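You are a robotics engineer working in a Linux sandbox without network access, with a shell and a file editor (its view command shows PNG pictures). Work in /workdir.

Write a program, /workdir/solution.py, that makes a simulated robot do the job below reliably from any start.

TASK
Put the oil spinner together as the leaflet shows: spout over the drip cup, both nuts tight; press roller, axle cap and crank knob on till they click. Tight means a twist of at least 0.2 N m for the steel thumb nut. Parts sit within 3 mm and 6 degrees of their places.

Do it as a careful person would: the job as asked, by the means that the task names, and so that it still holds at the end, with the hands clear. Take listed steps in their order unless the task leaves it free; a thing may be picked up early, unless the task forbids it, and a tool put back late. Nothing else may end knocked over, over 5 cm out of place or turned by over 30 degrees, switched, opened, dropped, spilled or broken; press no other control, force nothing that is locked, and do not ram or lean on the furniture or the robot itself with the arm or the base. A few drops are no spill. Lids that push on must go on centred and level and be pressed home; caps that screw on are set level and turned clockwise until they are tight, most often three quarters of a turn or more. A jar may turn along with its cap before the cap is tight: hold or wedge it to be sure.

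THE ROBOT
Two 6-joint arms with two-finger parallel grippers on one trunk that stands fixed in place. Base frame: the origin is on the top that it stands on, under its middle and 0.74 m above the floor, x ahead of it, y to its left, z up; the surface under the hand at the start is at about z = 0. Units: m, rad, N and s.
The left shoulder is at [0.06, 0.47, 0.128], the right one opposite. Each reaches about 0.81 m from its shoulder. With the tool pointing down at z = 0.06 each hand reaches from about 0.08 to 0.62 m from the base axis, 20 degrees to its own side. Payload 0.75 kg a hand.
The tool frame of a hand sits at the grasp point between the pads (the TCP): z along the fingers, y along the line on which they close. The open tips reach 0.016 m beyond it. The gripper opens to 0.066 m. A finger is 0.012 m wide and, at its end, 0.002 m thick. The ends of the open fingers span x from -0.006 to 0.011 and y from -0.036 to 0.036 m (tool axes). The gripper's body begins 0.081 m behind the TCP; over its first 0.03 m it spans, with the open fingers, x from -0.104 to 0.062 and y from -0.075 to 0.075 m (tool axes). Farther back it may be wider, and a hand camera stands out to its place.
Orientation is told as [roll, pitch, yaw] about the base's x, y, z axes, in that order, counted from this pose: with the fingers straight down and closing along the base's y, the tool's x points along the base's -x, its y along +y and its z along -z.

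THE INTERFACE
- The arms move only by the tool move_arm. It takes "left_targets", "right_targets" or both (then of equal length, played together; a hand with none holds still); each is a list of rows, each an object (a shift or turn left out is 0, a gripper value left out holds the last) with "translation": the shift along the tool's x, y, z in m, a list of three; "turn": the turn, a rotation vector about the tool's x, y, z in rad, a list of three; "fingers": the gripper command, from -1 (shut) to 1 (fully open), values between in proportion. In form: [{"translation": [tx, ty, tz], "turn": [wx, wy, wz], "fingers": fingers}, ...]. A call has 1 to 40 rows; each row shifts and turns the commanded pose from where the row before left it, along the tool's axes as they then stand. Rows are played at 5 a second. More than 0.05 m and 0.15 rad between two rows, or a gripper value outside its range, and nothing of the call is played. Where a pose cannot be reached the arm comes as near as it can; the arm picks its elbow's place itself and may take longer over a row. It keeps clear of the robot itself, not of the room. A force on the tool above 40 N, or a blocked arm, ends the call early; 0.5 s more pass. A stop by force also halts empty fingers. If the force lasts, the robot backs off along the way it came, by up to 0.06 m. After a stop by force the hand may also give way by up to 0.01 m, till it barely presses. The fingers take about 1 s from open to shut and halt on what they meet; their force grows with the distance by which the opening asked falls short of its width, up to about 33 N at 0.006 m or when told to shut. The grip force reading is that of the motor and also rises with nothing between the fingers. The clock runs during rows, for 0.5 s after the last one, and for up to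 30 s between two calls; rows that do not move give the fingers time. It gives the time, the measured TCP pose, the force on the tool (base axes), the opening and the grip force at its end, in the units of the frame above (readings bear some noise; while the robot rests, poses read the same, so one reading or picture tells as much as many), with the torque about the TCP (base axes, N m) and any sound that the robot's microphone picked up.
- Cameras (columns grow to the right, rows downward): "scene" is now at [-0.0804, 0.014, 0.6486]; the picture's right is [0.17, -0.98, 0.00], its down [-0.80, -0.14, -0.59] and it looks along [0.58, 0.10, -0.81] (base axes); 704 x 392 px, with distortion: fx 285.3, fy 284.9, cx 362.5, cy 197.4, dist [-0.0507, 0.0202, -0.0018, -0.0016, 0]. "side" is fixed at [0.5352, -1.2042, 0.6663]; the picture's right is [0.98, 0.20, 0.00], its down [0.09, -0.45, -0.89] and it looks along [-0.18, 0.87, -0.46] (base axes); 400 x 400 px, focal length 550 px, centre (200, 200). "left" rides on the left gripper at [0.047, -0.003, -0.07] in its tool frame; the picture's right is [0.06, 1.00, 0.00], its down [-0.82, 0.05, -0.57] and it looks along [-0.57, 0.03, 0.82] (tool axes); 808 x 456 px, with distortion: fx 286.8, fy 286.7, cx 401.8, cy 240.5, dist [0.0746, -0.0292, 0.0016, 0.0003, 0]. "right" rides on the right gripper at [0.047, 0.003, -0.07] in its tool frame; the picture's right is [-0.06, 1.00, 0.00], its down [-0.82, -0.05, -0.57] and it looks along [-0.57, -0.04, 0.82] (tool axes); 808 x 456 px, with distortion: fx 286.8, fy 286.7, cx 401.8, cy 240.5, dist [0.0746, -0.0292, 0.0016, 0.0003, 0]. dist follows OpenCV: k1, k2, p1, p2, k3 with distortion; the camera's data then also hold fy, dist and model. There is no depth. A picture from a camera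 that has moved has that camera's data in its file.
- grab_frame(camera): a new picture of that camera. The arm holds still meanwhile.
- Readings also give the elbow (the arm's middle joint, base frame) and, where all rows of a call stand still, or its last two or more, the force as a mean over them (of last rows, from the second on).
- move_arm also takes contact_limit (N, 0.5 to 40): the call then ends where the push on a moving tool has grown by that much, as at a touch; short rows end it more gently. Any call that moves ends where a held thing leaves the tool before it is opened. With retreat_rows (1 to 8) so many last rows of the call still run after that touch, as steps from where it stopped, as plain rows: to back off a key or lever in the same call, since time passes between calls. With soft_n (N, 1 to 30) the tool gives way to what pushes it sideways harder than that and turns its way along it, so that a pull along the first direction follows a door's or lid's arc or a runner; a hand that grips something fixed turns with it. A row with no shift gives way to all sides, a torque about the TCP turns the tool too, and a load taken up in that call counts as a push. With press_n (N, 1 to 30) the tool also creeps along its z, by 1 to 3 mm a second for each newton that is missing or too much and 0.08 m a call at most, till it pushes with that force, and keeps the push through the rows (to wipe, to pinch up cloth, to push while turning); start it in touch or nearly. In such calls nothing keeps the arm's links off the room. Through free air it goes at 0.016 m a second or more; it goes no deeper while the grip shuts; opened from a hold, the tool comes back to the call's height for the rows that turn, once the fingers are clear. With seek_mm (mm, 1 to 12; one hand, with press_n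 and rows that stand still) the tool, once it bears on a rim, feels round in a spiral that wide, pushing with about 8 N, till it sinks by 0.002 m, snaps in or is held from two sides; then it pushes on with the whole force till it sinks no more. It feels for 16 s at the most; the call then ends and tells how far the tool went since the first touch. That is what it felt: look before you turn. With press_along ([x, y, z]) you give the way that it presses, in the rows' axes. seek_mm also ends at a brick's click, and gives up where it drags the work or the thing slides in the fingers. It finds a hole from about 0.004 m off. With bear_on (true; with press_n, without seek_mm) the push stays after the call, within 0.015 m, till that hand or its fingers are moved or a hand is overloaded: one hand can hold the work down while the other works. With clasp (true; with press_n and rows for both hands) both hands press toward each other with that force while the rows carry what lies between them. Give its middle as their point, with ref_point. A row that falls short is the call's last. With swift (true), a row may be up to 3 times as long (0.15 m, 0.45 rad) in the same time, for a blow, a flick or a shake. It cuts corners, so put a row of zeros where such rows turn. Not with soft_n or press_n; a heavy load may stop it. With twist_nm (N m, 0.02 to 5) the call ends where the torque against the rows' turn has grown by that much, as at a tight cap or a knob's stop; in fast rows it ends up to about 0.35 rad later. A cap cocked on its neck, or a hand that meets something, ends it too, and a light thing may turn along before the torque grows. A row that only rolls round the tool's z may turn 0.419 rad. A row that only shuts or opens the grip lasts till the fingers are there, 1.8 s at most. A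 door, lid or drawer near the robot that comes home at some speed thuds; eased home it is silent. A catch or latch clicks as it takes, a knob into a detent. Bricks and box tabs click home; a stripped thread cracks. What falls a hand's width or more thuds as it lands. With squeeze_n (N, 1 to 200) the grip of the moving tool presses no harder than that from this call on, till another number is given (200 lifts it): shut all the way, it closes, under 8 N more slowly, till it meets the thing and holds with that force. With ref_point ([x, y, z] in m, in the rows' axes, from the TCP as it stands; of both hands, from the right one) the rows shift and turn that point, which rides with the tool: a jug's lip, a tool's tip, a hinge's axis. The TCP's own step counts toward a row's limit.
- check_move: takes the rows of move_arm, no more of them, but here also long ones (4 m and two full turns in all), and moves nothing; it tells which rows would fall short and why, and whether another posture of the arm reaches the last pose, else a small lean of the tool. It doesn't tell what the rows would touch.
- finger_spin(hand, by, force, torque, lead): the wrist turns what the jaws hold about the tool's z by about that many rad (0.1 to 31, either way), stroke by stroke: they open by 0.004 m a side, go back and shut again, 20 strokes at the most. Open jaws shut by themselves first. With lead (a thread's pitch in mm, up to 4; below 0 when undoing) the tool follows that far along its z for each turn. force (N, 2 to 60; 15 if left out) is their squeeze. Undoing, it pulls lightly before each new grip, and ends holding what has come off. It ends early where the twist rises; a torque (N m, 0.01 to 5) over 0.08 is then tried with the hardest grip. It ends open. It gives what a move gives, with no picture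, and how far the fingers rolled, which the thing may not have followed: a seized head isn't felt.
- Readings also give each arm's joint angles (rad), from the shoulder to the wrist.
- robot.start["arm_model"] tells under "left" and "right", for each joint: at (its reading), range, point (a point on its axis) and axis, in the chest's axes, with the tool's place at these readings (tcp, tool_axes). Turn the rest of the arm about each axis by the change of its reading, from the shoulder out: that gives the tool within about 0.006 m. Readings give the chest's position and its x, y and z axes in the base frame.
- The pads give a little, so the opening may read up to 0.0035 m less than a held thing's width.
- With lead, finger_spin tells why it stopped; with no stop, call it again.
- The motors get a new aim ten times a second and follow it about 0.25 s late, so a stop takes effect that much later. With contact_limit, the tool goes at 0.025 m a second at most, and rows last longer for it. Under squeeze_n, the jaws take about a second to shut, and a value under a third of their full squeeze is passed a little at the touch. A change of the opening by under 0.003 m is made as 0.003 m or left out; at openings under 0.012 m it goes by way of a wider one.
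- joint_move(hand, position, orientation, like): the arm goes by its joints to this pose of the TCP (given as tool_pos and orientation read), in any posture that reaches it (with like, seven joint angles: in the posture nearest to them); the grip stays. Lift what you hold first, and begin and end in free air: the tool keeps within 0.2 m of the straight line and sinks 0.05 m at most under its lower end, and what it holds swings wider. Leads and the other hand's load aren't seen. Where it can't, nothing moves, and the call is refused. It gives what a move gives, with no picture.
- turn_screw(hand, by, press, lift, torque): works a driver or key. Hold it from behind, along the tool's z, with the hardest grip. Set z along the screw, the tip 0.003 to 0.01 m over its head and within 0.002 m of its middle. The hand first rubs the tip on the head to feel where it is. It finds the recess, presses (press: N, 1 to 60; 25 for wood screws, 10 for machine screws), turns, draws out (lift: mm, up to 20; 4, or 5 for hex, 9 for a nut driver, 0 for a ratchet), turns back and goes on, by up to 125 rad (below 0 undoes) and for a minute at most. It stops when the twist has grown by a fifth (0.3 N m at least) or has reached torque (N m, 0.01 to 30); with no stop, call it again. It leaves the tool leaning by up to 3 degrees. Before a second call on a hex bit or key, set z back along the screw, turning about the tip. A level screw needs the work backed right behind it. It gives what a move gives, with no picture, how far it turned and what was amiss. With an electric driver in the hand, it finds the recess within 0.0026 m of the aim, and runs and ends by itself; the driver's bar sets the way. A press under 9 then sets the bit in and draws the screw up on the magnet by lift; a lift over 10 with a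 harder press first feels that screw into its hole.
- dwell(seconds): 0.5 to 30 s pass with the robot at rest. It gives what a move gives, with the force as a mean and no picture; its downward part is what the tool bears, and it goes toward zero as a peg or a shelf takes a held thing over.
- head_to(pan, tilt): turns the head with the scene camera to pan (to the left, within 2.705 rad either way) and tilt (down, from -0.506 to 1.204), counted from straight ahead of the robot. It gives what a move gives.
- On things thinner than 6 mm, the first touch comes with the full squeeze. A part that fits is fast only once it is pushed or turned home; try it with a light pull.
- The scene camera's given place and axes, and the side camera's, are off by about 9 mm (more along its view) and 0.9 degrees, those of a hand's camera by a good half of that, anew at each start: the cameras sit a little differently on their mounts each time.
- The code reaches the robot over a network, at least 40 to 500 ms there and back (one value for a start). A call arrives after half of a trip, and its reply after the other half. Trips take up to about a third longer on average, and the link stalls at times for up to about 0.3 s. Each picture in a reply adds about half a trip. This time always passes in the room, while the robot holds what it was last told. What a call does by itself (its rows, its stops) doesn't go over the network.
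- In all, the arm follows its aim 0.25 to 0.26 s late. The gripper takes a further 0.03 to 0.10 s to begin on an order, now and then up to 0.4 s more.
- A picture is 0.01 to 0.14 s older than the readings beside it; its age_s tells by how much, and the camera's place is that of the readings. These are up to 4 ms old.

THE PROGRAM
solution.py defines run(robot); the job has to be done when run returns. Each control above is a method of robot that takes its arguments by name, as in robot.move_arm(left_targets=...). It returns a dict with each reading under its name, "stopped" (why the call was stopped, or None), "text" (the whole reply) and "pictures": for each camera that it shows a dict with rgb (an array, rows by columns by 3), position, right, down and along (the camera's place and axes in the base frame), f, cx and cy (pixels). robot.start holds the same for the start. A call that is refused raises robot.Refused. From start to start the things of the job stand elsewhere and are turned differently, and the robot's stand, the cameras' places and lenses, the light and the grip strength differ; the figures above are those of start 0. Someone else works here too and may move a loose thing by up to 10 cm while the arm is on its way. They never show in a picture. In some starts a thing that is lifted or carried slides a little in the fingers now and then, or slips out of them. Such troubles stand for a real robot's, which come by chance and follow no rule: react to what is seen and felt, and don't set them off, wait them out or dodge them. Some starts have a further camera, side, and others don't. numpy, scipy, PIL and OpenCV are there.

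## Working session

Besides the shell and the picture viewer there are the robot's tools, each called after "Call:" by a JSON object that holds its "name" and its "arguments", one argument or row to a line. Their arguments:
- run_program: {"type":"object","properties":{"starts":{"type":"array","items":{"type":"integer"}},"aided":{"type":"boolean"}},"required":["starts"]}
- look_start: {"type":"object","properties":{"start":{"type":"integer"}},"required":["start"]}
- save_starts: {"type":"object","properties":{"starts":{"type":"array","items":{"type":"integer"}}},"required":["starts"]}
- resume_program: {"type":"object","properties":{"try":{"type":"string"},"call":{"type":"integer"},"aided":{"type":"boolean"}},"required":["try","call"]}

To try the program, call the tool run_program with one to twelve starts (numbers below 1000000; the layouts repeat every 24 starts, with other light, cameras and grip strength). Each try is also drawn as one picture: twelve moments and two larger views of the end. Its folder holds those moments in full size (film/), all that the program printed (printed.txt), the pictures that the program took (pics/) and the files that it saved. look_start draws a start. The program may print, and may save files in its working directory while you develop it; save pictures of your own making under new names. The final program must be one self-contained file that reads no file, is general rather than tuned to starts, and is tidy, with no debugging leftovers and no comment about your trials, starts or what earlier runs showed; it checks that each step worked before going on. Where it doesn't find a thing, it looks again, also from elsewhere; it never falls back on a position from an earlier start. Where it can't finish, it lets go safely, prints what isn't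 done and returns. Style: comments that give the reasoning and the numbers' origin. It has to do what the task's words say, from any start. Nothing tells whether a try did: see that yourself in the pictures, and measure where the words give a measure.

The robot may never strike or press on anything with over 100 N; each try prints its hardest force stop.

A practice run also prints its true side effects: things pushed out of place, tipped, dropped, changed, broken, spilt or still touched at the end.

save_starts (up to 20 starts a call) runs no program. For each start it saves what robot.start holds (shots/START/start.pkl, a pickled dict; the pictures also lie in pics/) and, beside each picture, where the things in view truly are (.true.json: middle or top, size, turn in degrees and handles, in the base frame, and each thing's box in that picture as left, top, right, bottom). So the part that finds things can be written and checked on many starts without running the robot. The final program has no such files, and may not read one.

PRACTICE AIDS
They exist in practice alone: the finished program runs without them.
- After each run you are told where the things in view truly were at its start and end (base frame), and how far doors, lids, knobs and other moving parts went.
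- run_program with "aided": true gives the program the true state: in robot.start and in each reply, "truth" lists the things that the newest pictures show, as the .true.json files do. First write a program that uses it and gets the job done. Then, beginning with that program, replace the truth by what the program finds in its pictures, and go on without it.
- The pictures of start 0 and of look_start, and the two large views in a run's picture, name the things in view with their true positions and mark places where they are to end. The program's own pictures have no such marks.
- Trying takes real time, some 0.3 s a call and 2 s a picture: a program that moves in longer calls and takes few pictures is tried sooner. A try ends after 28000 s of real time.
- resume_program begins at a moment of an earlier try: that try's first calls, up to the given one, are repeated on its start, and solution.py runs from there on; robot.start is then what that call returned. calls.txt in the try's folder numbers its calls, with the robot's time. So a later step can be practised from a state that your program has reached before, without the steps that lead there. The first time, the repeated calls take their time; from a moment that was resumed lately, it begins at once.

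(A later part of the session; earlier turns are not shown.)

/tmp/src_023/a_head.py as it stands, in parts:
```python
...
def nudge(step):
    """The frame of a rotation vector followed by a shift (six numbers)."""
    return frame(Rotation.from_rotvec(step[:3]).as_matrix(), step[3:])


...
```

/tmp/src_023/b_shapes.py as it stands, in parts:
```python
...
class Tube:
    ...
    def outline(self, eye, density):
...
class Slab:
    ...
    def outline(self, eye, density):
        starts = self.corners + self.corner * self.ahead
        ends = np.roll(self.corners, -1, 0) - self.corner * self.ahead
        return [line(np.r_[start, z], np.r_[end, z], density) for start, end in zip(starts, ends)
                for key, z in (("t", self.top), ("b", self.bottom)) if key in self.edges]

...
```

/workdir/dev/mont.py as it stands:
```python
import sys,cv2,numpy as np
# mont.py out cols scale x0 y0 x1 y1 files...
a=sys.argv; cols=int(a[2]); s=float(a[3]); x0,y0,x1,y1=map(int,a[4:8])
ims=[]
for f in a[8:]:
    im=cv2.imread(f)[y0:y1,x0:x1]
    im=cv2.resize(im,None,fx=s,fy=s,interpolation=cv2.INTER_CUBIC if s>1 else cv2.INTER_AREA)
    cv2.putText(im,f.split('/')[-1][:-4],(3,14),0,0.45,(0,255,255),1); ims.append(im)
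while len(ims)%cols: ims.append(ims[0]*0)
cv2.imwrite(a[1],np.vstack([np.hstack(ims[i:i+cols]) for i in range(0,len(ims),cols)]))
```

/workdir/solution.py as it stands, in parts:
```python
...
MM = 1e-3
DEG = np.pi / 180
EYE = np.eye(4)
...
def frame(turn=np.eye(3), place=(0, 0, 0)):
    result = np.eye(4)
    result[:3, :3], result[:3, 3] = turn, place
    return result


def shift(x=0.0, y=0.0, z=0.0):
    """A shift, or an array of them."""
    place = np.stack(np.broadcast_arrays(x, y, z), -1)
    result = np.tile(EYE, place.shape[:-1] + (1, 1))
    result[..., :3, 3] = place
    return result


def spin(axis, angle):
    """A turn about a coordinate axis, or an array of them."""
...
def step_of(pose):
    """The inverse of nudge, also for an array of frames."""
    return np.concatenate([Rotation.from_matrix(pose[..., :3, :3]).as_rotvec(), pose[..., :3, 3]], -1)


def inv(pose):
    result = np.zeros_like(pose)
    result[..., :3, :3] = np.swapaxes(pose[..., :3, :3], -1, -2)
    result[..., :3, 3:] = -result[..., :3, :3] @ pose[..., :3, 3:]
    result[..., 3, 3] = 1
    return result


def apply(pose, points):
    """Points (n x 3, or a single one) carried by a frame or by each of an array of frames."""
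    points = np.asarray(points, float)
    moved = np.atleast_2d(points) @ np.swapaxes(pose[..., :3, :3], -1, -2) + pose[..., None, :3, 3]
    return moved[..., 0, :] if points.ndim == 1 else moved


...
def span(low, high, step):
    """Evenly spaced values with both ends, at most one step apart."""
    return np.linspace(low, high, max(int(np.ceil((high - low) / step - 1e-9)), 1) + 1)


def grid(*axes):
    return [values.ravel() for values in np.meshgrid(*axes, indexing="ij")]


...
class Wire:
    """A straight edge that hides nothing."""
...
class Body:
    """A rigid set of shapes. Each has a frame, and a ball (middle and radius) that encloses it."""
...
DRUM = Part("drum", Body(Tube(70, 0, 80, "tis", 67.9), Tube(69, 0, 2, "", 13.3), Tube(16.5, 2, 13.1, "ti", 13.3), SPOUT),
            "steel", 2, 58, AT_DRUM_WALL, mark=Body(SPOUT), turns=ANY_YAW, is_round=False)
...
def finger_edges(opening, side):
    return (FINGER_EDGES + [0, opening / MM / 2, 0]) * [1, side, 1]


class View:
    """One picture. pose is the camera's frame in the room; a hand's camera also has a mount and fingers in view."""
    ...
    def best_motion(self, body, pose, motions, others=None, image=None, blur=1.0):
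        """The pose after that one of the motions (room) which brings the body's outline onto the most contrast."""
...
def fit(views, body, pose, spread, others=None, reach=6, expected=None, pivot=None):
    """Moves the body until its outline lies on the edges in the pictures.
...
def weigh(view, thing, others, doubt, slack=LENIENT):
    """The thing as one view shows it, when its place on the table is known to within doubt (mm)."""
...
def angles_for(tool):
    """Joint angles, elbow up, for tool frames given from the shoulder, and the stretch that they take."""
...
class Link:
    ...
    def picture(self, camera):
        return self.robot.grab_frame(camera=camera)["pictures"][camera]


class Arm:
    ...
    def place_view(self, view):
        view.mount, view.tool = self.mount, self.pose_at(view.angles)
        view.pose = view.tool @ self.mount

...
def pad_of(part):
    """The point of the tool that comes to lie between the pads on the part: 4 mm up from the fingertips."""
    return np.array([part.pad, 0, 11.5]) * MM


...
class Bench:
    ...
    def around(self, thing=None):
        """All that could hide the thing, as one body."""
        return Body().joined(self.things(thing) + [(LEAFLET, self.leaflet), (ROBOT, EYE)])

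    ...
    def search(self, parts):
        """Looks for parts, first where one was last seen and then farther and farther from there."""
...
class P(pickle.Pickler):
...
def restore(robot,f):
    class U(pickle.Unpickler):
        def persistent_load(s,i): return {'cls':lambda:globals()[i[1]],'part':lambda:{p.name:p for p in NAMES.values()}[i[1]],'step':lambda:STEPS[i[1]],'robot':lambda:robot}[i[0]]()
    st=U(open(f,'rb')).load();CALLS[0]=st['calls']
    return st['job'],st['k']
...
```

```bash
cd /workdir; awk '/==== step 1/,/==== step 3/' runs/026_start0/log.txt | cut -c1-170 | sed 's/B \[\(0.[^]]*\)\] \([-0-9.]*\) //' | grep -v '\[v0' | head -60; echo; awk '/==== step 2/,/==== step 4/' runs/026_start9/log.txt | cut -c1-170 | sed 's/B \[\(0.[^]]*\)\] \([-0-9.]*\) //' | grep -v '\[v0' | head -60
```

```text
==== step 1 call 87 time 164.80 cpu 36.69
chain drip cup 0.76 [('right', np.int64(4))]
move drip cup right True -0.00
measure drip cup 0.39 [0.29 1.47 0.04]
measure drip cup 0.00 [-1.36  8.11  0.  ]
MISHAP the drip cup is no longer where it was
spot 0.77 0.77
found drip cup 0.43 [ 0.15 -0.35  0.01] 0.00
chain drip cup 1.80 [('right', np.int64(4))]
move drip cup right True -0.00
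measure drip cup 0.43 [-1.31 -0.18  0.08]
measure drip cup 0.30 [ 1.41 -0.16  0.22]
gripped drip cup 47.70 7.60
      T [ 373.49 -234.15   14.  ] tilt 0 yaw 52.00 [0.0, 0.028]  inhand err [-2.57  0.41 -0.29]
grip drip cup 0.42 231 [ 0.05  0.04  0.   -0.24 -0.11  0.04] free 0.39 [ 0.19  0.1   0.    0.02 -0.01 -0.03]
      T [   0.56 -111.06   88.  ] tilt 0 yaw -6.00 [0.074, 0.102]  inhand err [-0.07 -0.33  0.49]
slip? drip cup 0.51 1.11 [ 0.06  0.25  0.    0.46  0.   -1.13] 47.70
base 0.65 394 [ 0.05 -0.06  0.04 -0.48  0.09  0.4 ]
   off [ 0.    0.24  0.27 -1.08 -2.59 59.04]
      T [  -0.34 -108.03   36.  ] tilt 0 yaw -9.00 [0.022, 0.051]  inhand err [ 0.2  -0.02  0.97]
slip? drip cup 0.55 2.10 [-0.14  0.46 -0.01  0.35  0.04 -2.01] 47.20
SLIPPED
base 0.61 402 [ 0.04 -0.03 -0.05 -0.12  0.27  0.18]
   off [-0.33  0.25 -0.1  -0.35 -0.38  8.44]
settled 0.66 4.61
in -4.50 [-0.01  0.27 -0.03 -0.54 -0.18 -0.5 ] [3.3, 7.2, 6.6]
      T [  -1.34 -107.99   28.  ] tilt 0 yaw -9.00 [0.014, 0.042] 
base 0.67 492 [-0.01 -0.09 -0.01 -0.27  0.22  0.17]
seated drip cup 0.72 0.72 216 [-0.29 -0.26  0.   -0.51 -0.3   0.23]
==== step 2 call 113 time 202.10 cpu 39.80
measure drum 0.51 [ 2.02 -1.97 -0.23]
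orient drum [0.16] 0.00
measure drum 0.38 [-3.31 -1.37  0.03]
orient drum [0.  0.6] 0.16
chain drum 2.02 [('left', np.int64(174))]
move drum left True 15.00
measure drum 0.70 [0.75 0.91 0.32]
measure drum 0.89 [-0.32  0.2   0.26]
gripped drum 2.50 33.10
      T [-258.71  201.18   41.  ] tilt 1 yaw 188.00 [0.0, 0.082]  inhand err [9.61 5.61 0.92]
grip drum 0.28 194 [-0.81  0.05 -0.73 -0.11 -0.06 -0.21] free 0.32 [-0.45 -0.69  0.55  0.03 -0.26 -1.23]
      T [  3.98 -13.12 151.  ] tilt 2 yaw 5.00 [0.108, 0.193]  inhand err [-11.85  -4.25  -4.72]
slip? drum 0.31 2.35 [-0.38  0.54 -0.48 -0.24  0.96  0.22] 2.20
SLIPPED
base 0.75 20 [ 0.    0.    0.05  0.49 -0.44  0.09]
   off [ 0.09  0.64  0.57  1.04 -0.9  65.32]
      T [  3.98 -13.12 151.  ] tilt 2 yaw 5.00 [0.108, 0.193]  inhand err [-13.08  -3.83  -4.25]
base fits [0.   0.54 0.17 0.19 0.15 0.14 0.18 0.14 0.17]
spot 0.51 0.54
      T [  3.01 -12.09 114.  ] tilt 2 yaw 4.00 [0.071, 0.156]  inhand err [-12.36  -4.31  -4.07]
   wide 0.24 0.83 [ 0.26 -1.42 -0.99  0.05  0.66  5.39]
slip? drum 0.83 5.07 [ 0.26 -1.42 -0.99  0.05  0.66  5.39] 2.20
SLIPPED
base 0.65 52 [ 0.1   0.   -0.53  0.84  0.02  0.63]
   off [-0.15 -1.03  0.85  3.51  0.35 23.92]
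settled 0.54 2.60
in -8.35 [ 0.17  0.06  0.14  0.95 -0.4  17.65] [2.5, -1.8, 3.6]
down [ 0.61 -0.12 -0.3  -0.22  3.14  4.13] [3.7, -3.5, 6.9]
      T [ -0.02 -12.98  90.  ] tilt 0 yaw 1.00 [0.05, 0.13] 
base 0.62 100 [-0.05  0.04  0.05  0.68 -0.09  0.22]

==== step 2 call 96 time 194.90 cpu 41.41
measure drum 0.63 [-0.22  0.    0.04]
orient drum [0.06] 0.00
measure drum 0.63 [-0.72  0.25  0.12]
orient drum [0.   0.63] 0.10
chain drum 2.27 [('left', np.int64(198))]
move drum left True 15.00
measure drum 0.86 [ 0.59 -0.11  0.24]
measure drum 0.82 [-0.03  0.08 -0.01]
gripped drum 2.30 27.10
      T [-215.69  155.93   40.  ] tilt 0 yaw 174.00 [0.0, 0.081]  inhand err [ 8.54  2.85 -0.54]
grip drum 0.20 193 [-0.69  0.47 -0.34 -0.05 -0.22 -0.1 ] free 0.24 [-0.6  -1.    0.84  0.08 -0.11 -1.87]
      T [  1.2  -10.87 157.  ] tilt 1 yaw 4.00 [0.115, 0.198]  inhand err [-10.91  -4.24  -0.84]
slip? drum 0.36 2.19 [-0.05  1.44  0.07 -0.72  1.33 -1.45] 2.30
SLIPPED
base 0.86 21 [-0.    0.   -0.09  0.44  0.52  0.1 ]
   off [-0.74  1.59  0.11 -3.31  0.45 69.59]
      T [  1.2  -10.87 157.  ] tilt 1 yaw 4.00 [0.115, 0.198]  inhand err [-11.73  -5.41  -2.37]
base fits [0.   0.43 0.21 0.2  0.17 0.23 0.23 0.23 0.26]
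spot 0.49 0.43
      T [  3.05 -12.14 116.  ] tilt 2 yaw 4.00 [0.073, 0.16]  inhand err [-11.96  -4.91  -1.78]
slip? drum 0.45 0.87 [ 0.37  0.9  -0.52  0.01  0.07  1.15] 2.30
base 0.71 49 [ 0.05  0.03 -0.59  0.89 -0.17  0.57]
   off [ 0.04  0.15  0.12  0.37 -0.37 28.51]
settled 0.60 1.79
in -0.71 [ 0.78 -0.4   0.12 -0.48  2.7  25.29] [14.7, -11.5, 5.8]
BLOCKED
      T [  2.19 -11.01 116.  ] tilt 3 yaw 3.00 [0.073, 0.16]  inhand err [-12.64  -4.72   0.72]
slip? drum 0.32 0.77 [ 0.44  0.68 -0.68 -0.06  0.46  1.43] 2.30
base 0.60 57 [ 0.04  0.04 -0.56  1.26 -0.13  0.57]
   off [ 0.73 -0.54  0.09  0.24  2.08 25.92]
      T [  2.06 -12.   117.  ] tilt 2 yaw 4.00 [0.074, 0.16]  inhand err [-12.05  -4.62  -2.27]
slip? drum 0.45 1.29 [ 0.1   1.12 -0.41 -0.02  0.08  0.95] 2.30
base 0.73 49 [ 0.09  0.02 -0.49  0.97 -0.04  0.64]
   off [-0.1   0.03  0.08 -0.5  -0.19 29.66]
settled 0.40 1.91
in -8.70 [-0.16  0.06  0.16 -0.51  0.19 17.3 ] [0.1, 0.8, 3.3]
down [ 0.27 -0.03  0.32 -1.3   2.81  3.39] [3.1, 0.9, 6.3]
      T [ -1.19 -13.57  90.  ] tilt 0 yaw 0.00 [0.05, 0.13] 
base 0.67 143 [ 0.03 -0.01 -0.01  0.35  0.14  0.17]
seated drum 0.78 0.80 236 [ 0.02 -0.17  0.   -1.2  -0.24  0.38]
      T [ -1.19 -13.57  90.  ] tilt 0 yaw 0.00 [0.05, 0.13] 
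orient drum [0.92] 0.15
drum yaw True [ 0.   -0.   -0.   -0.75  0.02  0.5 ]
==== step 3 call 129 time 262.00 cpu 50.05
chain basket 1.12 [('left', np.int64(7))]
move basket left True 22.00
measure basket 0.06 [ 8.81 -0.64 -0.01]
MISHAP the basket is no longer where it was
spot 0.59 0.59
found basket 0.69 [0.25 0.2  0.05] 0.00
chain basket 1.11 [('left', np.int64(7))]
move basket left True 22.00
measure basket 0.60 [ 0.42 -0.58  0.19]
measure basket 0.35 [-0.59  0.24  0.49]
gripped basket 7.20 26.70
      T [-154.84 -172.73   48.  ] tilt 0 yaw 34.00 [0.0, 0.096]  inhand err [-1.25  0.64 -0.89]
grip basket 0.82 265 [-0.09  0.06  0.21  0.59 -0.08 -1.07] free 0.82 [-0.05 -0.04  0.01  0.03 -0.05 -0.04]
      T [  1.47  -1.82 192.  ] tilt 1 yaw 42.00 [0.144, 0.241]  inhand err [-1.46 -0.85 -1.93]
slip? basket 0.81 0.26 [ 0.14  0.09 -0.05 -0.06  0.02  0.03] 7.20
```

```bash
cd /workdir; cat > /tmp/fing.py <<'E'
import sys,json,glob;sys.path.insert(0,'/workdir')
from solution import *
import solution as S
def load(f):
    d=json.load(open(f[:-4]+'.json'));d['rgb']=cv2.imread(f)[...,::-1].copy();return d
d=load('runs/026_start5/pics/012_left.png');print({k:v for k,v in d.items() if k!='rgb'})
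E
python /tmp/fing.py; cd runs/026_start5/pics; python ../../../dev/mont.py /tmp/a.png 2 0.9 0 0 808 456 010_left.png 012_left.png 015_right.png 017_right.png
```

```text
{'position': [0.2121, 0.4677, 0.3874], 'right': [-0.0603, 0.9982, -0.001], 'down': [0.8196, 0.0501, 0.5708], 'along': [0.5698, 0.0337, -0.8211], 'f': 286.8, 'cx': 401.8, 'cy': 240.5, 'fy': 286.7, 'dist': [0.0746, -0.0292, 0.0016, 0.0003, 0], 'model': 'radial', 'age_s': 0.036}
```

View /tmp/a.png

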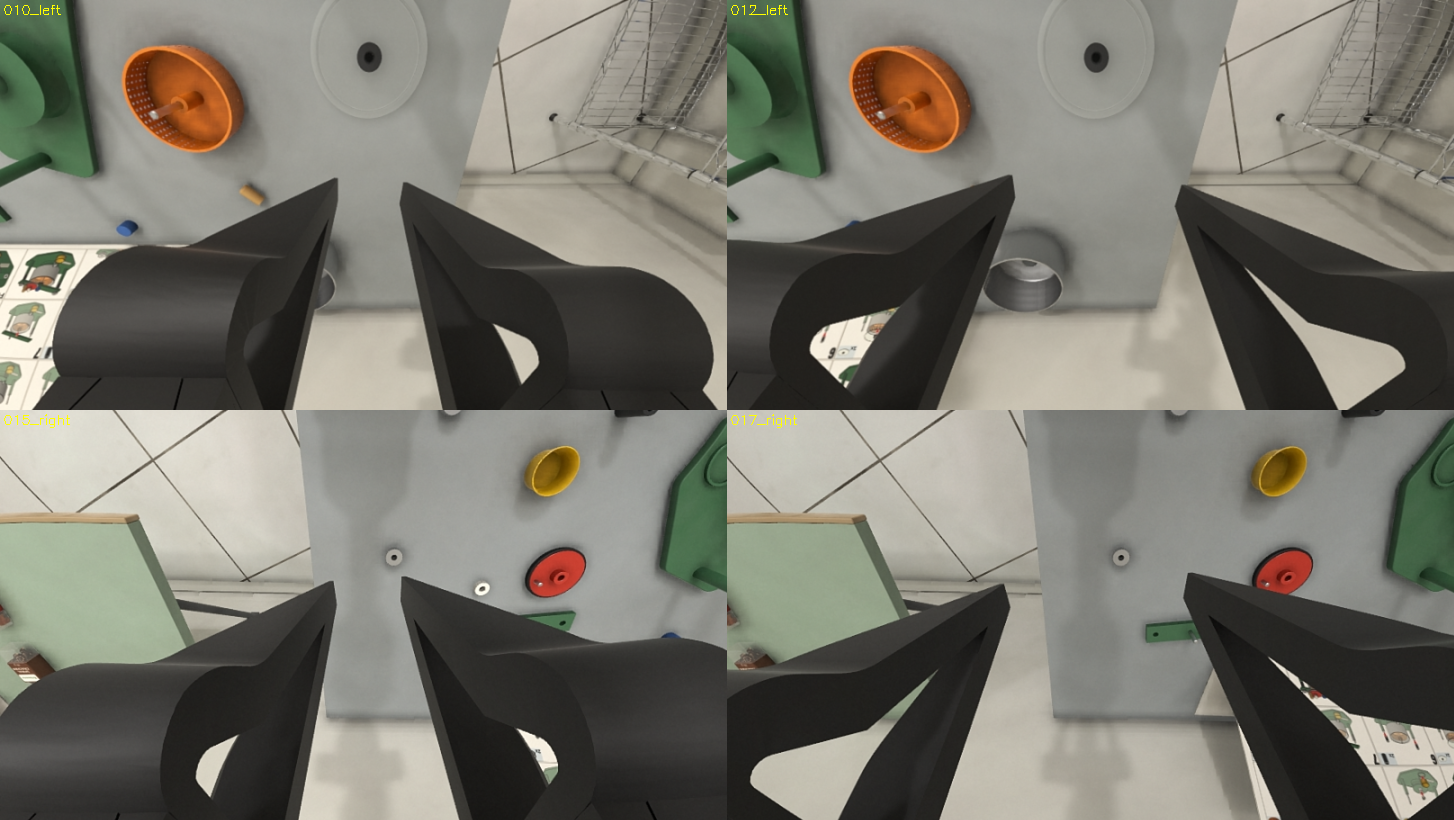

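```bash
cd /workdir; cat > /tmp/fing.py <<'E'
import sys,json,glob,re;sys.path.insert(0,'/workdir')
import os;os.chdir('/tmp')
from solution import *
import solution as S
def load(f):
    d=json.load(open(f[:-4]+'.json'));d['rgb']=cv2.imread(f)[...,::-1].copy();return d
def mount(side):
    s=1 if side=='left' else -1
    R=Rotation.from_matrix(np.column_stack([[0.06*s,1,0],[-0.82,0.05*s,-0.57],[-0.57,0.035*s,0.82]])).as_matrix()
    return frame(R,(0.047,-0.003*s,-0.07))
for run in sorted(glob.glob('/workdir/runs/02[3-6]_start*')):
  for f,op in (('010_left',0.025),('012_left',0.0659),('015_right',0.025),('017_right',0.0659)):
    if not os.path.exists(f'{run}/pics/{f}.png'): continue
    view=View(load(f'{run}/pics/{f}.png'),op);view.pose=mount(f[4:])
    fingers = Body(*[Wire(*edge) for side in (-1, 1) for edge in finger_edges(view.opening, side)])
    roll, x, y, z = grid(span(-2, 2, 1) * DEG, *[span(-9, 9, 1.5) * MM] * 3)
    p=view.best_motion(fingers, EYE, shift(x, y, z) @ spin(Z, roll), blur=1.5)
    found = fit([view], fingers, p,(2, 2, 2, 10, 10, 10), reach=9, pivot=EYE)
    print(run[-12:],f,round(found.support,2),step_of(p)/np.repeat([DEG,MM],3),step_of(found.pose)/np.repeat([DEG,MM],3))
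E
python /tmp/fing.py; grep -A1 -E 'grip drum|slip\? drum|   off' runs/026_start0/log.txt | grep '\[v' | sed -n 5,9p;  grep -A1 'grip drum' runs/026_start9/log.txt
```

```text
s/023_start0 010_left 0.98 [ 0.   0.   0.  -3.   1.5  4.5] [ 0.05  0.44  0.19 -2.35  1.36  4.85]
s/023_start0 012_left 0.97 [ 0.   0.   0.  -3.   1.5  6. ] [-0.03  0.52 -0.07 -3.64  1.49  7.88]
s/023_start0 017_right 0.98 [0.  0.  0.  6.  1.5 1.5] [-0.28  0.32 -0.32  6.58  1.77  0.27]
/023_start10 010_left 0.97 [ 0.  0.  1. -3.  3.  0.] [ 0.32  0.43  0.76 -2.59  3.2  -0.3 ]
/023_start10 012_left 0.96 [ 0.   0.   0.  -1.5  3.  -3. ] [ 0.18  0.58  0.35 -1.61  3.06 -2.33]
/023_start10 017_right 0.92 [ 0.   0.   0.  -1.5 -4.5  3. ] [-0.03  0.5  -0.22 -1.5  -4.93  4.36]
s/026_start0 010_left 0.98 [ 0.   0.   0.  -3.   1.5  4.5] [ 0.05  0.44  0.19 -2.35  1.36  4.86]
s/026_start0 012_left 0.96 [ 0.   0.   0.  -3.   1.5  6. ] [-0.03  0.52 -0.07 -3.64  1.49  7.88]
s/026_start0 017_right 0.97 [0.  0.  0.  6.  1.5 1.5] [-0.27  0.33 -0.32  6.59  1.77  0.26]
/026_start10 012_left 0.96 [ 0.   0.   0.  -1.5  3.  -3. ] [ 0.18  0.58  0.35 -1.61  3.06 -2.33]
s/026_start5 010_left 0.96 [ 0.   0.  -1.  -1.5  1.5 -7.5] [-1.16  0.33 -3.52 -1.67  1.03 -6.05]
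s/026_start5 012_left 0.96 [ 0.   0.   0.  -7.5  3.   6. ] [ 0.49  0.29  0.42 -6.95  3.37  6.49]
s/026_start5 015_right 0.96 [ 0.   0.   1.  -1.5  3.   3. ] [-0.57  0.27 -0.61 -1.18  2.32  3.64]
s/026_start5 017_right 0.94 [0. 0. 1. 0. 3. 0.] [-0.43  0.32 -0.31 -0.39  2.36  1.88]
s/026_start9 010_left 0.98 [ 0.   0.   0.  -1.5 -1.5 -1.5] [ 0.27  0.26  0.1  -1.67 -1.32  0.74]
s/026_start9 012_left 0.95 [ 0.   0.   0.  -3.  -1.5  3. ] [ 0.16  0.25 -0.16 -2.83 -1.24  3.44]
s/026_start9 017_right 0.95 [ 0.   0.   0.  -3.   1.5  6. ] [ 0.49  0.45  0.25 -2.84  1.57  6.34]
grip drum 0.20 193 [-0.69  0.47 -0.34 -0.05 -0.22 -0.1 ] free 0.24 [-0.6  -1.    0.84  0.08 -0.11 -1.87]
      [v0108_016]
```

```bash
cd /workdir; cat >> /tmp/fing.py <<'E'
ims=[]
for f,op in (('010_left',0.025),('012_left',0.0659)):
    view=View(load(f'/workdir/runs/026_start5/pics/{f}.png'),op);view.pose=mount(f[4:])
    fingers = Body(*[Wire(*edge) for side in (-1, 1) for edge in finger_edges(view.opening, side)])
    p=view.best_motion(fingers, EYE, shift(x, y, z) @ spin(Z, roll), blur=1.5)
    found = fit([view], fingers, p,(2, 2, 2, 10, 10, 10), reach=9, pivot=EYE)
    im=cv2.resize((np.sqrt(view.rgb/255)*255).astype(np.uint8)[...,::-1],None,fx=3,fy=3,interpolation=cv2.INTER_CUBIC)
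    for pose,col in ((found.pose,(0,0,255)),(nudge(np.array([0.49,0.29,0.42,-6.95,3.37,6.49])*np.repeat([DEG,MM],3)),(0,255,0))):
        for q in view.outline(fingers,pose)[1]:
            cv2.circle(im,tuple(np.round((q+.5)*3-.5).astype(int).tolist()),1,col,-1)
    ims.append(im[500:1050,600:1900])
cv2.imwrite('/tmp/a.png',np.vstack(ims))
E
sed -i 's#runs/02\[3-6\]_start\*#runs/026_start5#' /tmp/fing.py; python /tmp/fing.py; cd runs;  python ../dev/mont.py /tmp/b.png 2 0.7 0 0 1212 684 026_start9/v0108_016.jpg $(ls 026_start9/v*_017.jpg 026_start9/v*_018.jpg 026_start0/v*_02[01].jpg 026_start0/v*_019.jpg)
```

```text
s/026_start5 010_left 0.96 [ 0.   0.  -1.  -1.5  1.5 -7.5] [-1.16  0.33 -3.52 -1.67  1.03 -6.05]
s/026_start5 012_left 0.96 [ 0.   0.   0.  -7.5  3.   6. ] [ 0.49  0.29  0.42 -6.95  3.37  6.49]
s/026_start5 015_right 0.96 [ 0.   0.   1.  -1.5  3.   3. ] [-0.57  0.27 -0.61 -1.18  2.32  3.64]
s/026_start5 017_right 0.94 [0. 0. 1. 0. 3. 0.] [-0.43  0.32 -0.31 -0.39  2.36  1.88]
```

View /tmp/a.png

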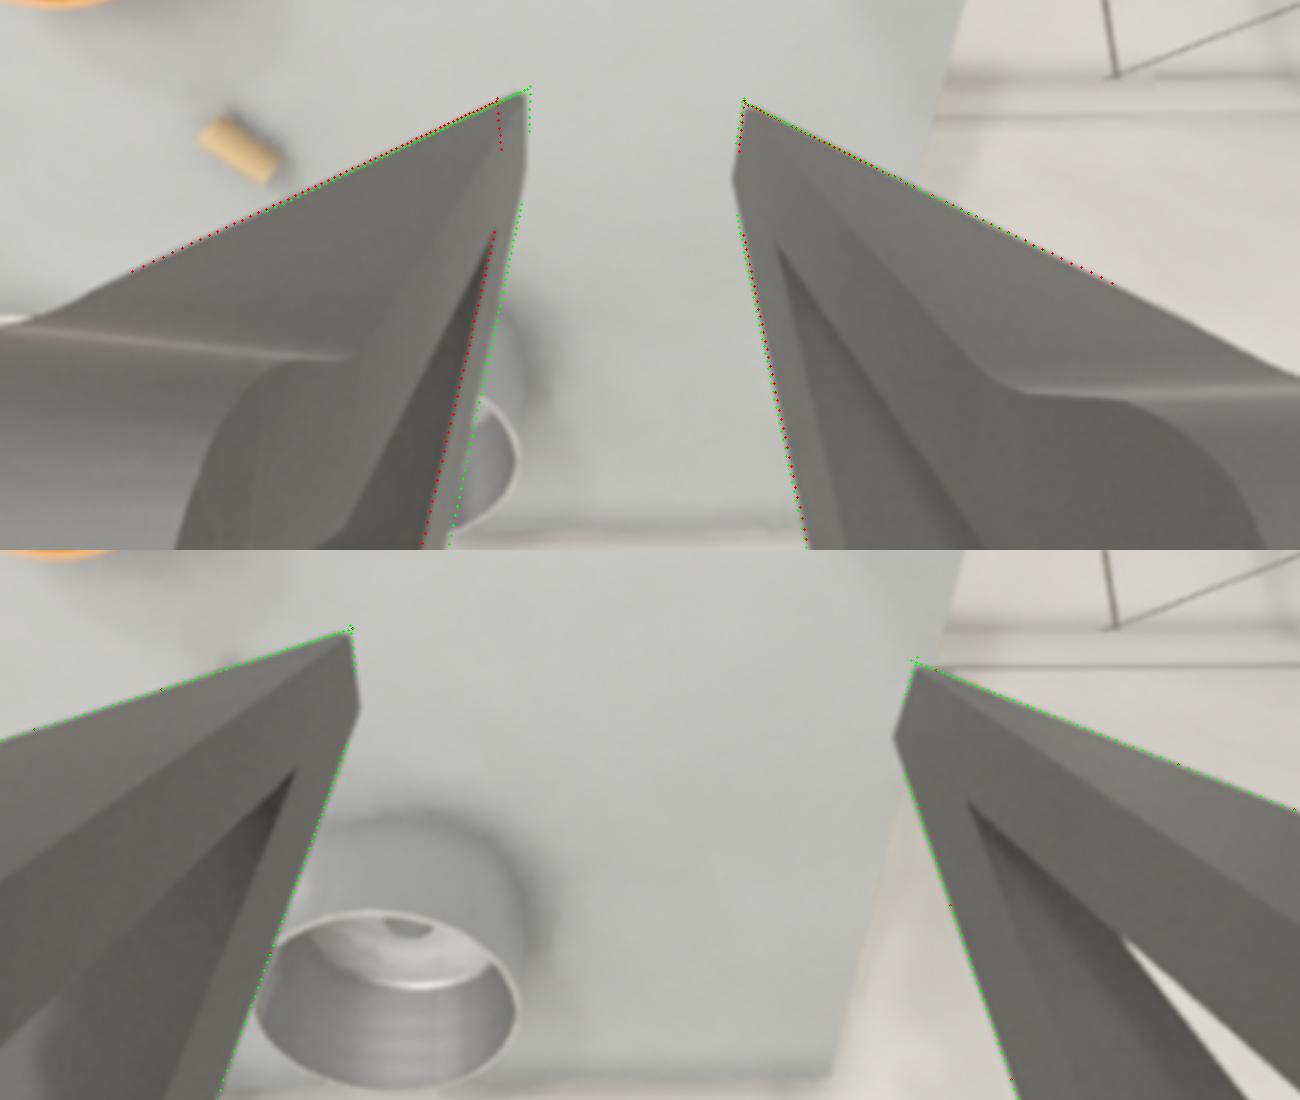

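View /tmp/b.png

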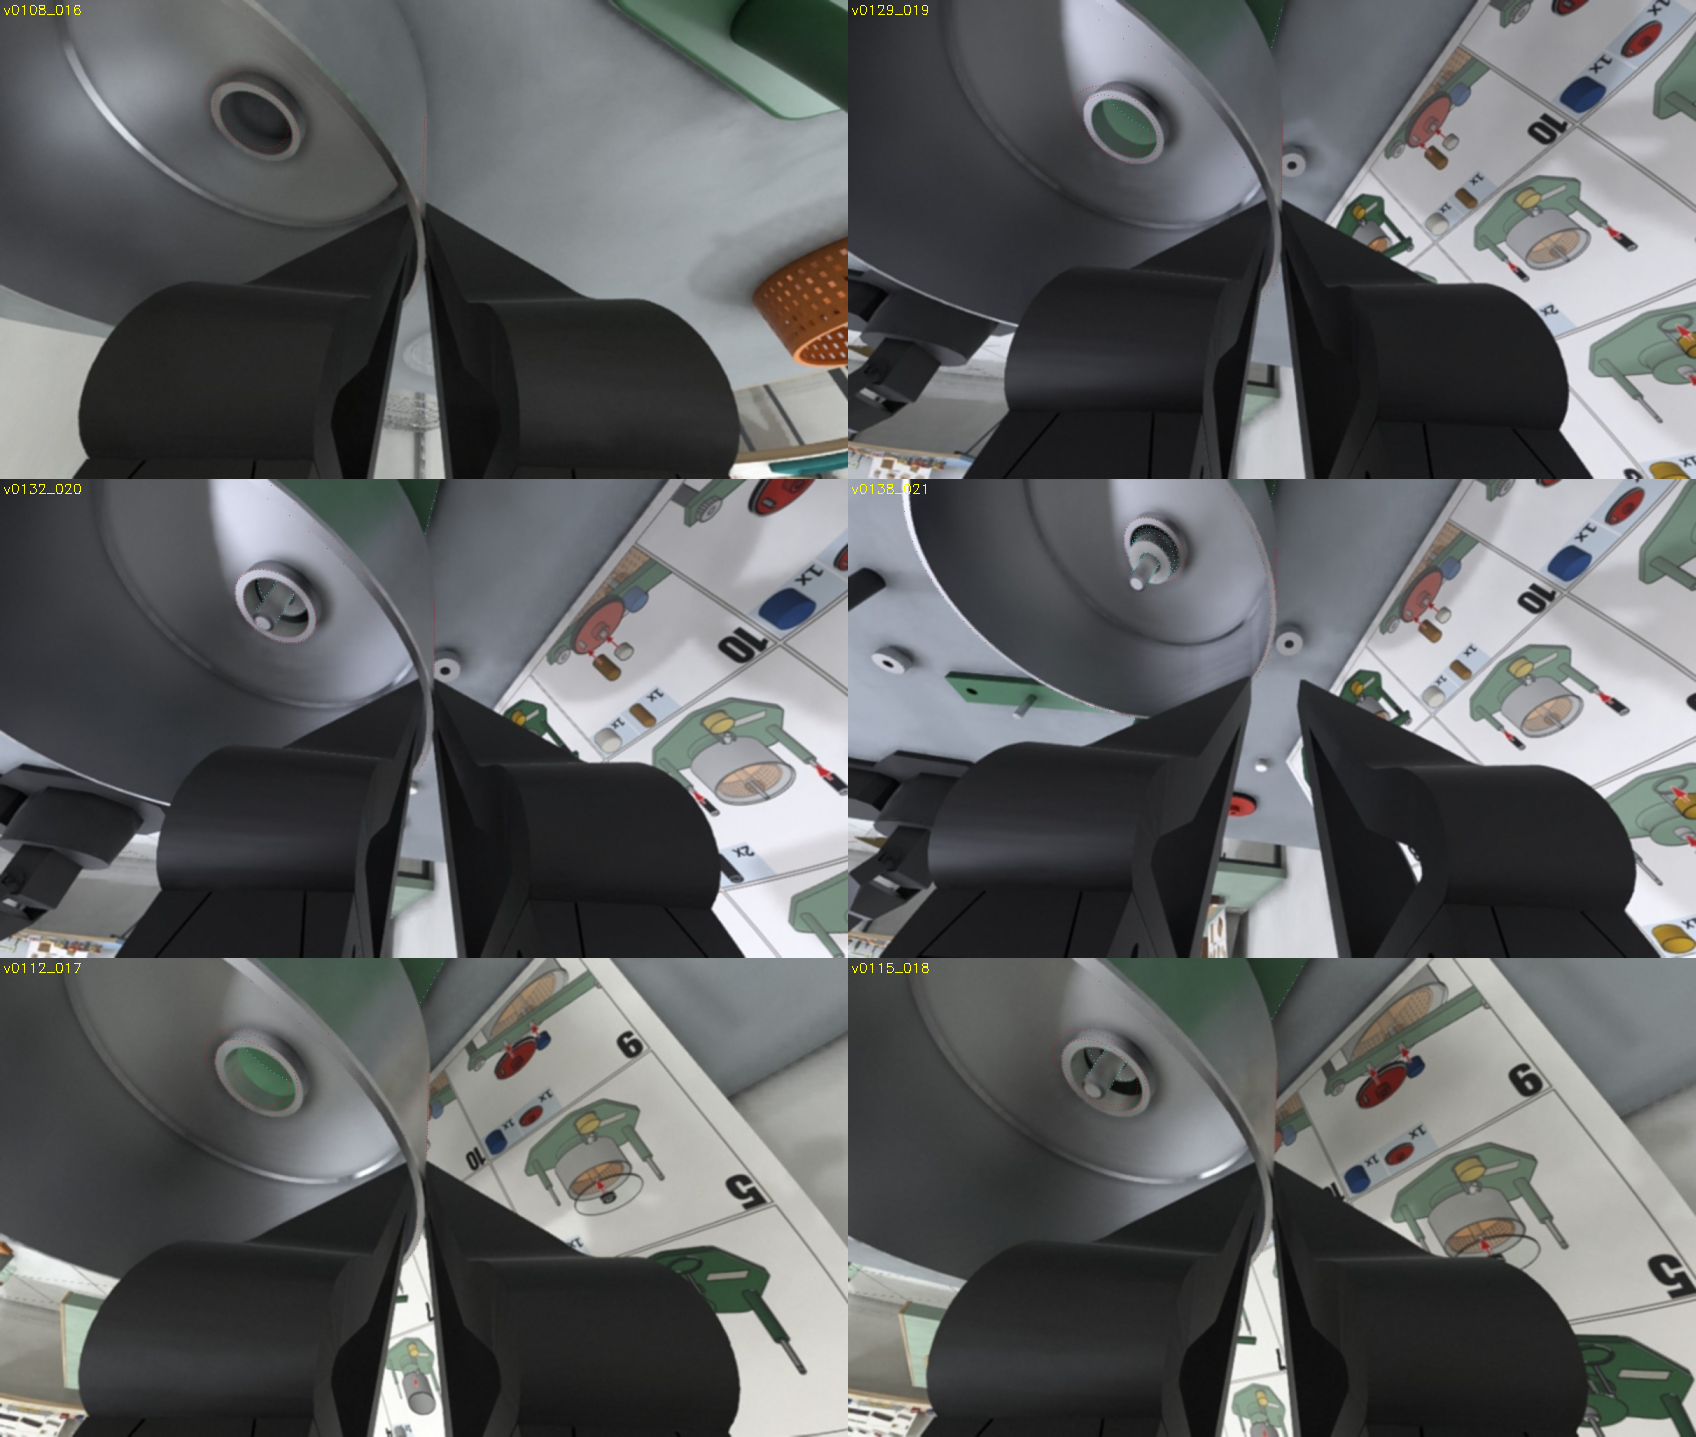

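```bash
cd /workdir; cat > dev/off.py <<'E'
"""Offline helpers: load a run's state and pictures."""
import sys,json,glob,re,os,pickle;sys.path.insert(0,'/workdir')
os.chdir('/tmp')
import solution as S
from solution import *
U6=np.repeat([DEG,MM],3)
def load(f):
    d=json.load(open(f[:-4]+'.json'));d['rgb']=cv2.imread(f)[...,::-1].copy();return d
class R:
    start={};Refused=Exception
def state(run,k): return S.restore(R(),f'/workdir/runs/{run}/state{k:02d}.pkl')[0]
def pics(run):
    """grab_frame call number -> file"""
    calls=[int(l.split()[0]) for l in open(f'/workdir/runs/{run}/calls.txt') if 'grab_frame' in l]
    fs=sorted((f for f in glob.glob(f'/workdir/runs/{run}/pics/*.png') if not f.split('/')[-1].startswith('000')),key=lambda f:int(f.split('/')[-1].split('_')[0]))
    assert len(calls)==len(fs),(len(calls),len(fs))
    return dict(zip(calls,fs))
def view_of(job,f,opening):
    arm=job.arms[0 if 'left' in f.split('/')[-1] else 1]
    v=View(load(f),opening);v.angles=angles_for(inv(arm.shoulder)@v.read@inv(arm.read_mount))[0];arm.place_view(v);return v
def draw(view,items,scale=2,gamma=0.7):
    im=cv2.resize(((view.rgb.clip(0,255)/255)**gamma*255).astype(np.uint8)[...,::-1],None,fx=scale,fy=scale,interpolation=cv2.INTER_CUBIC)
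    for k,(body,pose,*o) in enumerate(items):
        for q in view.outline(body,pose,*o)[1]:
            cv2.circle(im,tuple(np.round((q+.5)*scale-.5).astype(int).tolist()),1,[(0,0,255),(0,255,0),(255,0,255)][k%3],-1)
    return im
E
cat > /tmp/t.py <<'E'
exec(open('/workdir/dev/off.py').read())
ims=[]
for run,c0 in (('026_start9',108),('026_start0',None)):
    L=open(f'/workdir/runs/{run}/log.txt').read().split('\n')
    i=[k for k,l in enumerate(L) if l.startswith('grip drum')][0]
    c=int(re.search(r'v(\d+)_',L[i+1])[1]);P=pics(run);cs=sorted(P);k=cs.index(c)
    job=state(run,2);drum=[t for t in job.loose if t.part is DRUM][0]
    for cc in cs[k-4:k]:
        v=view_of(job,P[cc],0.066 if cc<cs[k-2] else 0.016);s=weigh(v,drum,job.around(drum),8);drum.pose=s.pose;print(cc,s.merit)
    v=view_of(job,P[c],0.0023);arm=job.arms[0]
    pad=v.tool@shift(*pad_of(DRUM))
    print('centre in pad frame',apply(inv(pad),apply(drum.pose,(0,0,0.07)))/MM)
    best=[]
    for sp in [(2,1,2,.5,.5,.5),(4,4,4,2,2,2),(4,4,6,3,3,3)]:
        f=fit([v],DRUM.body,drum.pose,sp,reach=12,pivot=pad);print(sp,f.support,step_of(inv(pad)@f.pose@inv(drum.pose)@pad)/U6)
    a,b,c_,z=grid(span(-6,6,1)*DEG,span(-6,6,1.5)*DEG,span(-6,6,1)*DEG,span(-4,6,1)*MM)
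    p=v.best_motion(DRUM.body,drum.pose,pad@shift(z=z)@spin(X,a)@spin(Y,b)@spin(Z,c_)@inv(pad))
    f2=fit([v],DRUM.body,p,(2,2,2,1,1,1),reach=4,pivot=pad);print('wide',f2.support,step_of(inv(pad)@f2.pose@inv(drum.pose)@pad)/U6)
    ims.append(draw(v,[(DRUM.body,drum.pose),(DRUM.body,f2.pose)])[:660,:1000])
cv2.imwrite('/tmp/a.png',np.vstack(ims))
E
python /tmp/t.py
```

```text
98 0.6329807501643625
100 0.6392715354331193
103 0.8478649264634257
105 0.8236363214251792
centre in pad frame [  1.18 -69.23  -4.83]
(2, 1, 2, 0.5, 0.5, 0.5) 0.2268041237113402 [-0.96 -0.19 -0.86 -0.09 -0.07 -0.11]
(4, 4, 4, 2, 2, 2) 0.2552083333333333 [-1.57 -0.66  0.08 -0.59 -0.07 -1.95]
(4, 4, 6, 3, 3, 3) 0.24742268041237114 [-1.73 -0.89  0.59 -0.81 -0.2  -2.74]
wide 0.9195979899497487 [-1.13  0.3  -3.14 -0.7   1.41 -0.31]
116 0.5102842780661605
118 0.38348796324349793
121 0.8410237934278406
123 0.8835712564402612
centre in pad frame [ -0.65 -68.34  -7.05]
(2, 1, 2, 0.5, 0.5, 0.5) 0.4 [ 0.18 -0.37 -1.47 -0.08  0.22 -0.01]
(4, 4, 4, 2, 2, 2) 0.3969849246231156 [ 0.29 -0.29 -1.4  -0.24  0.29  0.14]
(4, 4, 6, 3, 3, 3) 0.39195979899497485 [ 0.29 -0.29 -1.43 -0.22  0.29  0.17]
wide 0.9552238805970149 [-0.78 -0.01 -4.47  0.06  0.35 -0.54]
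```

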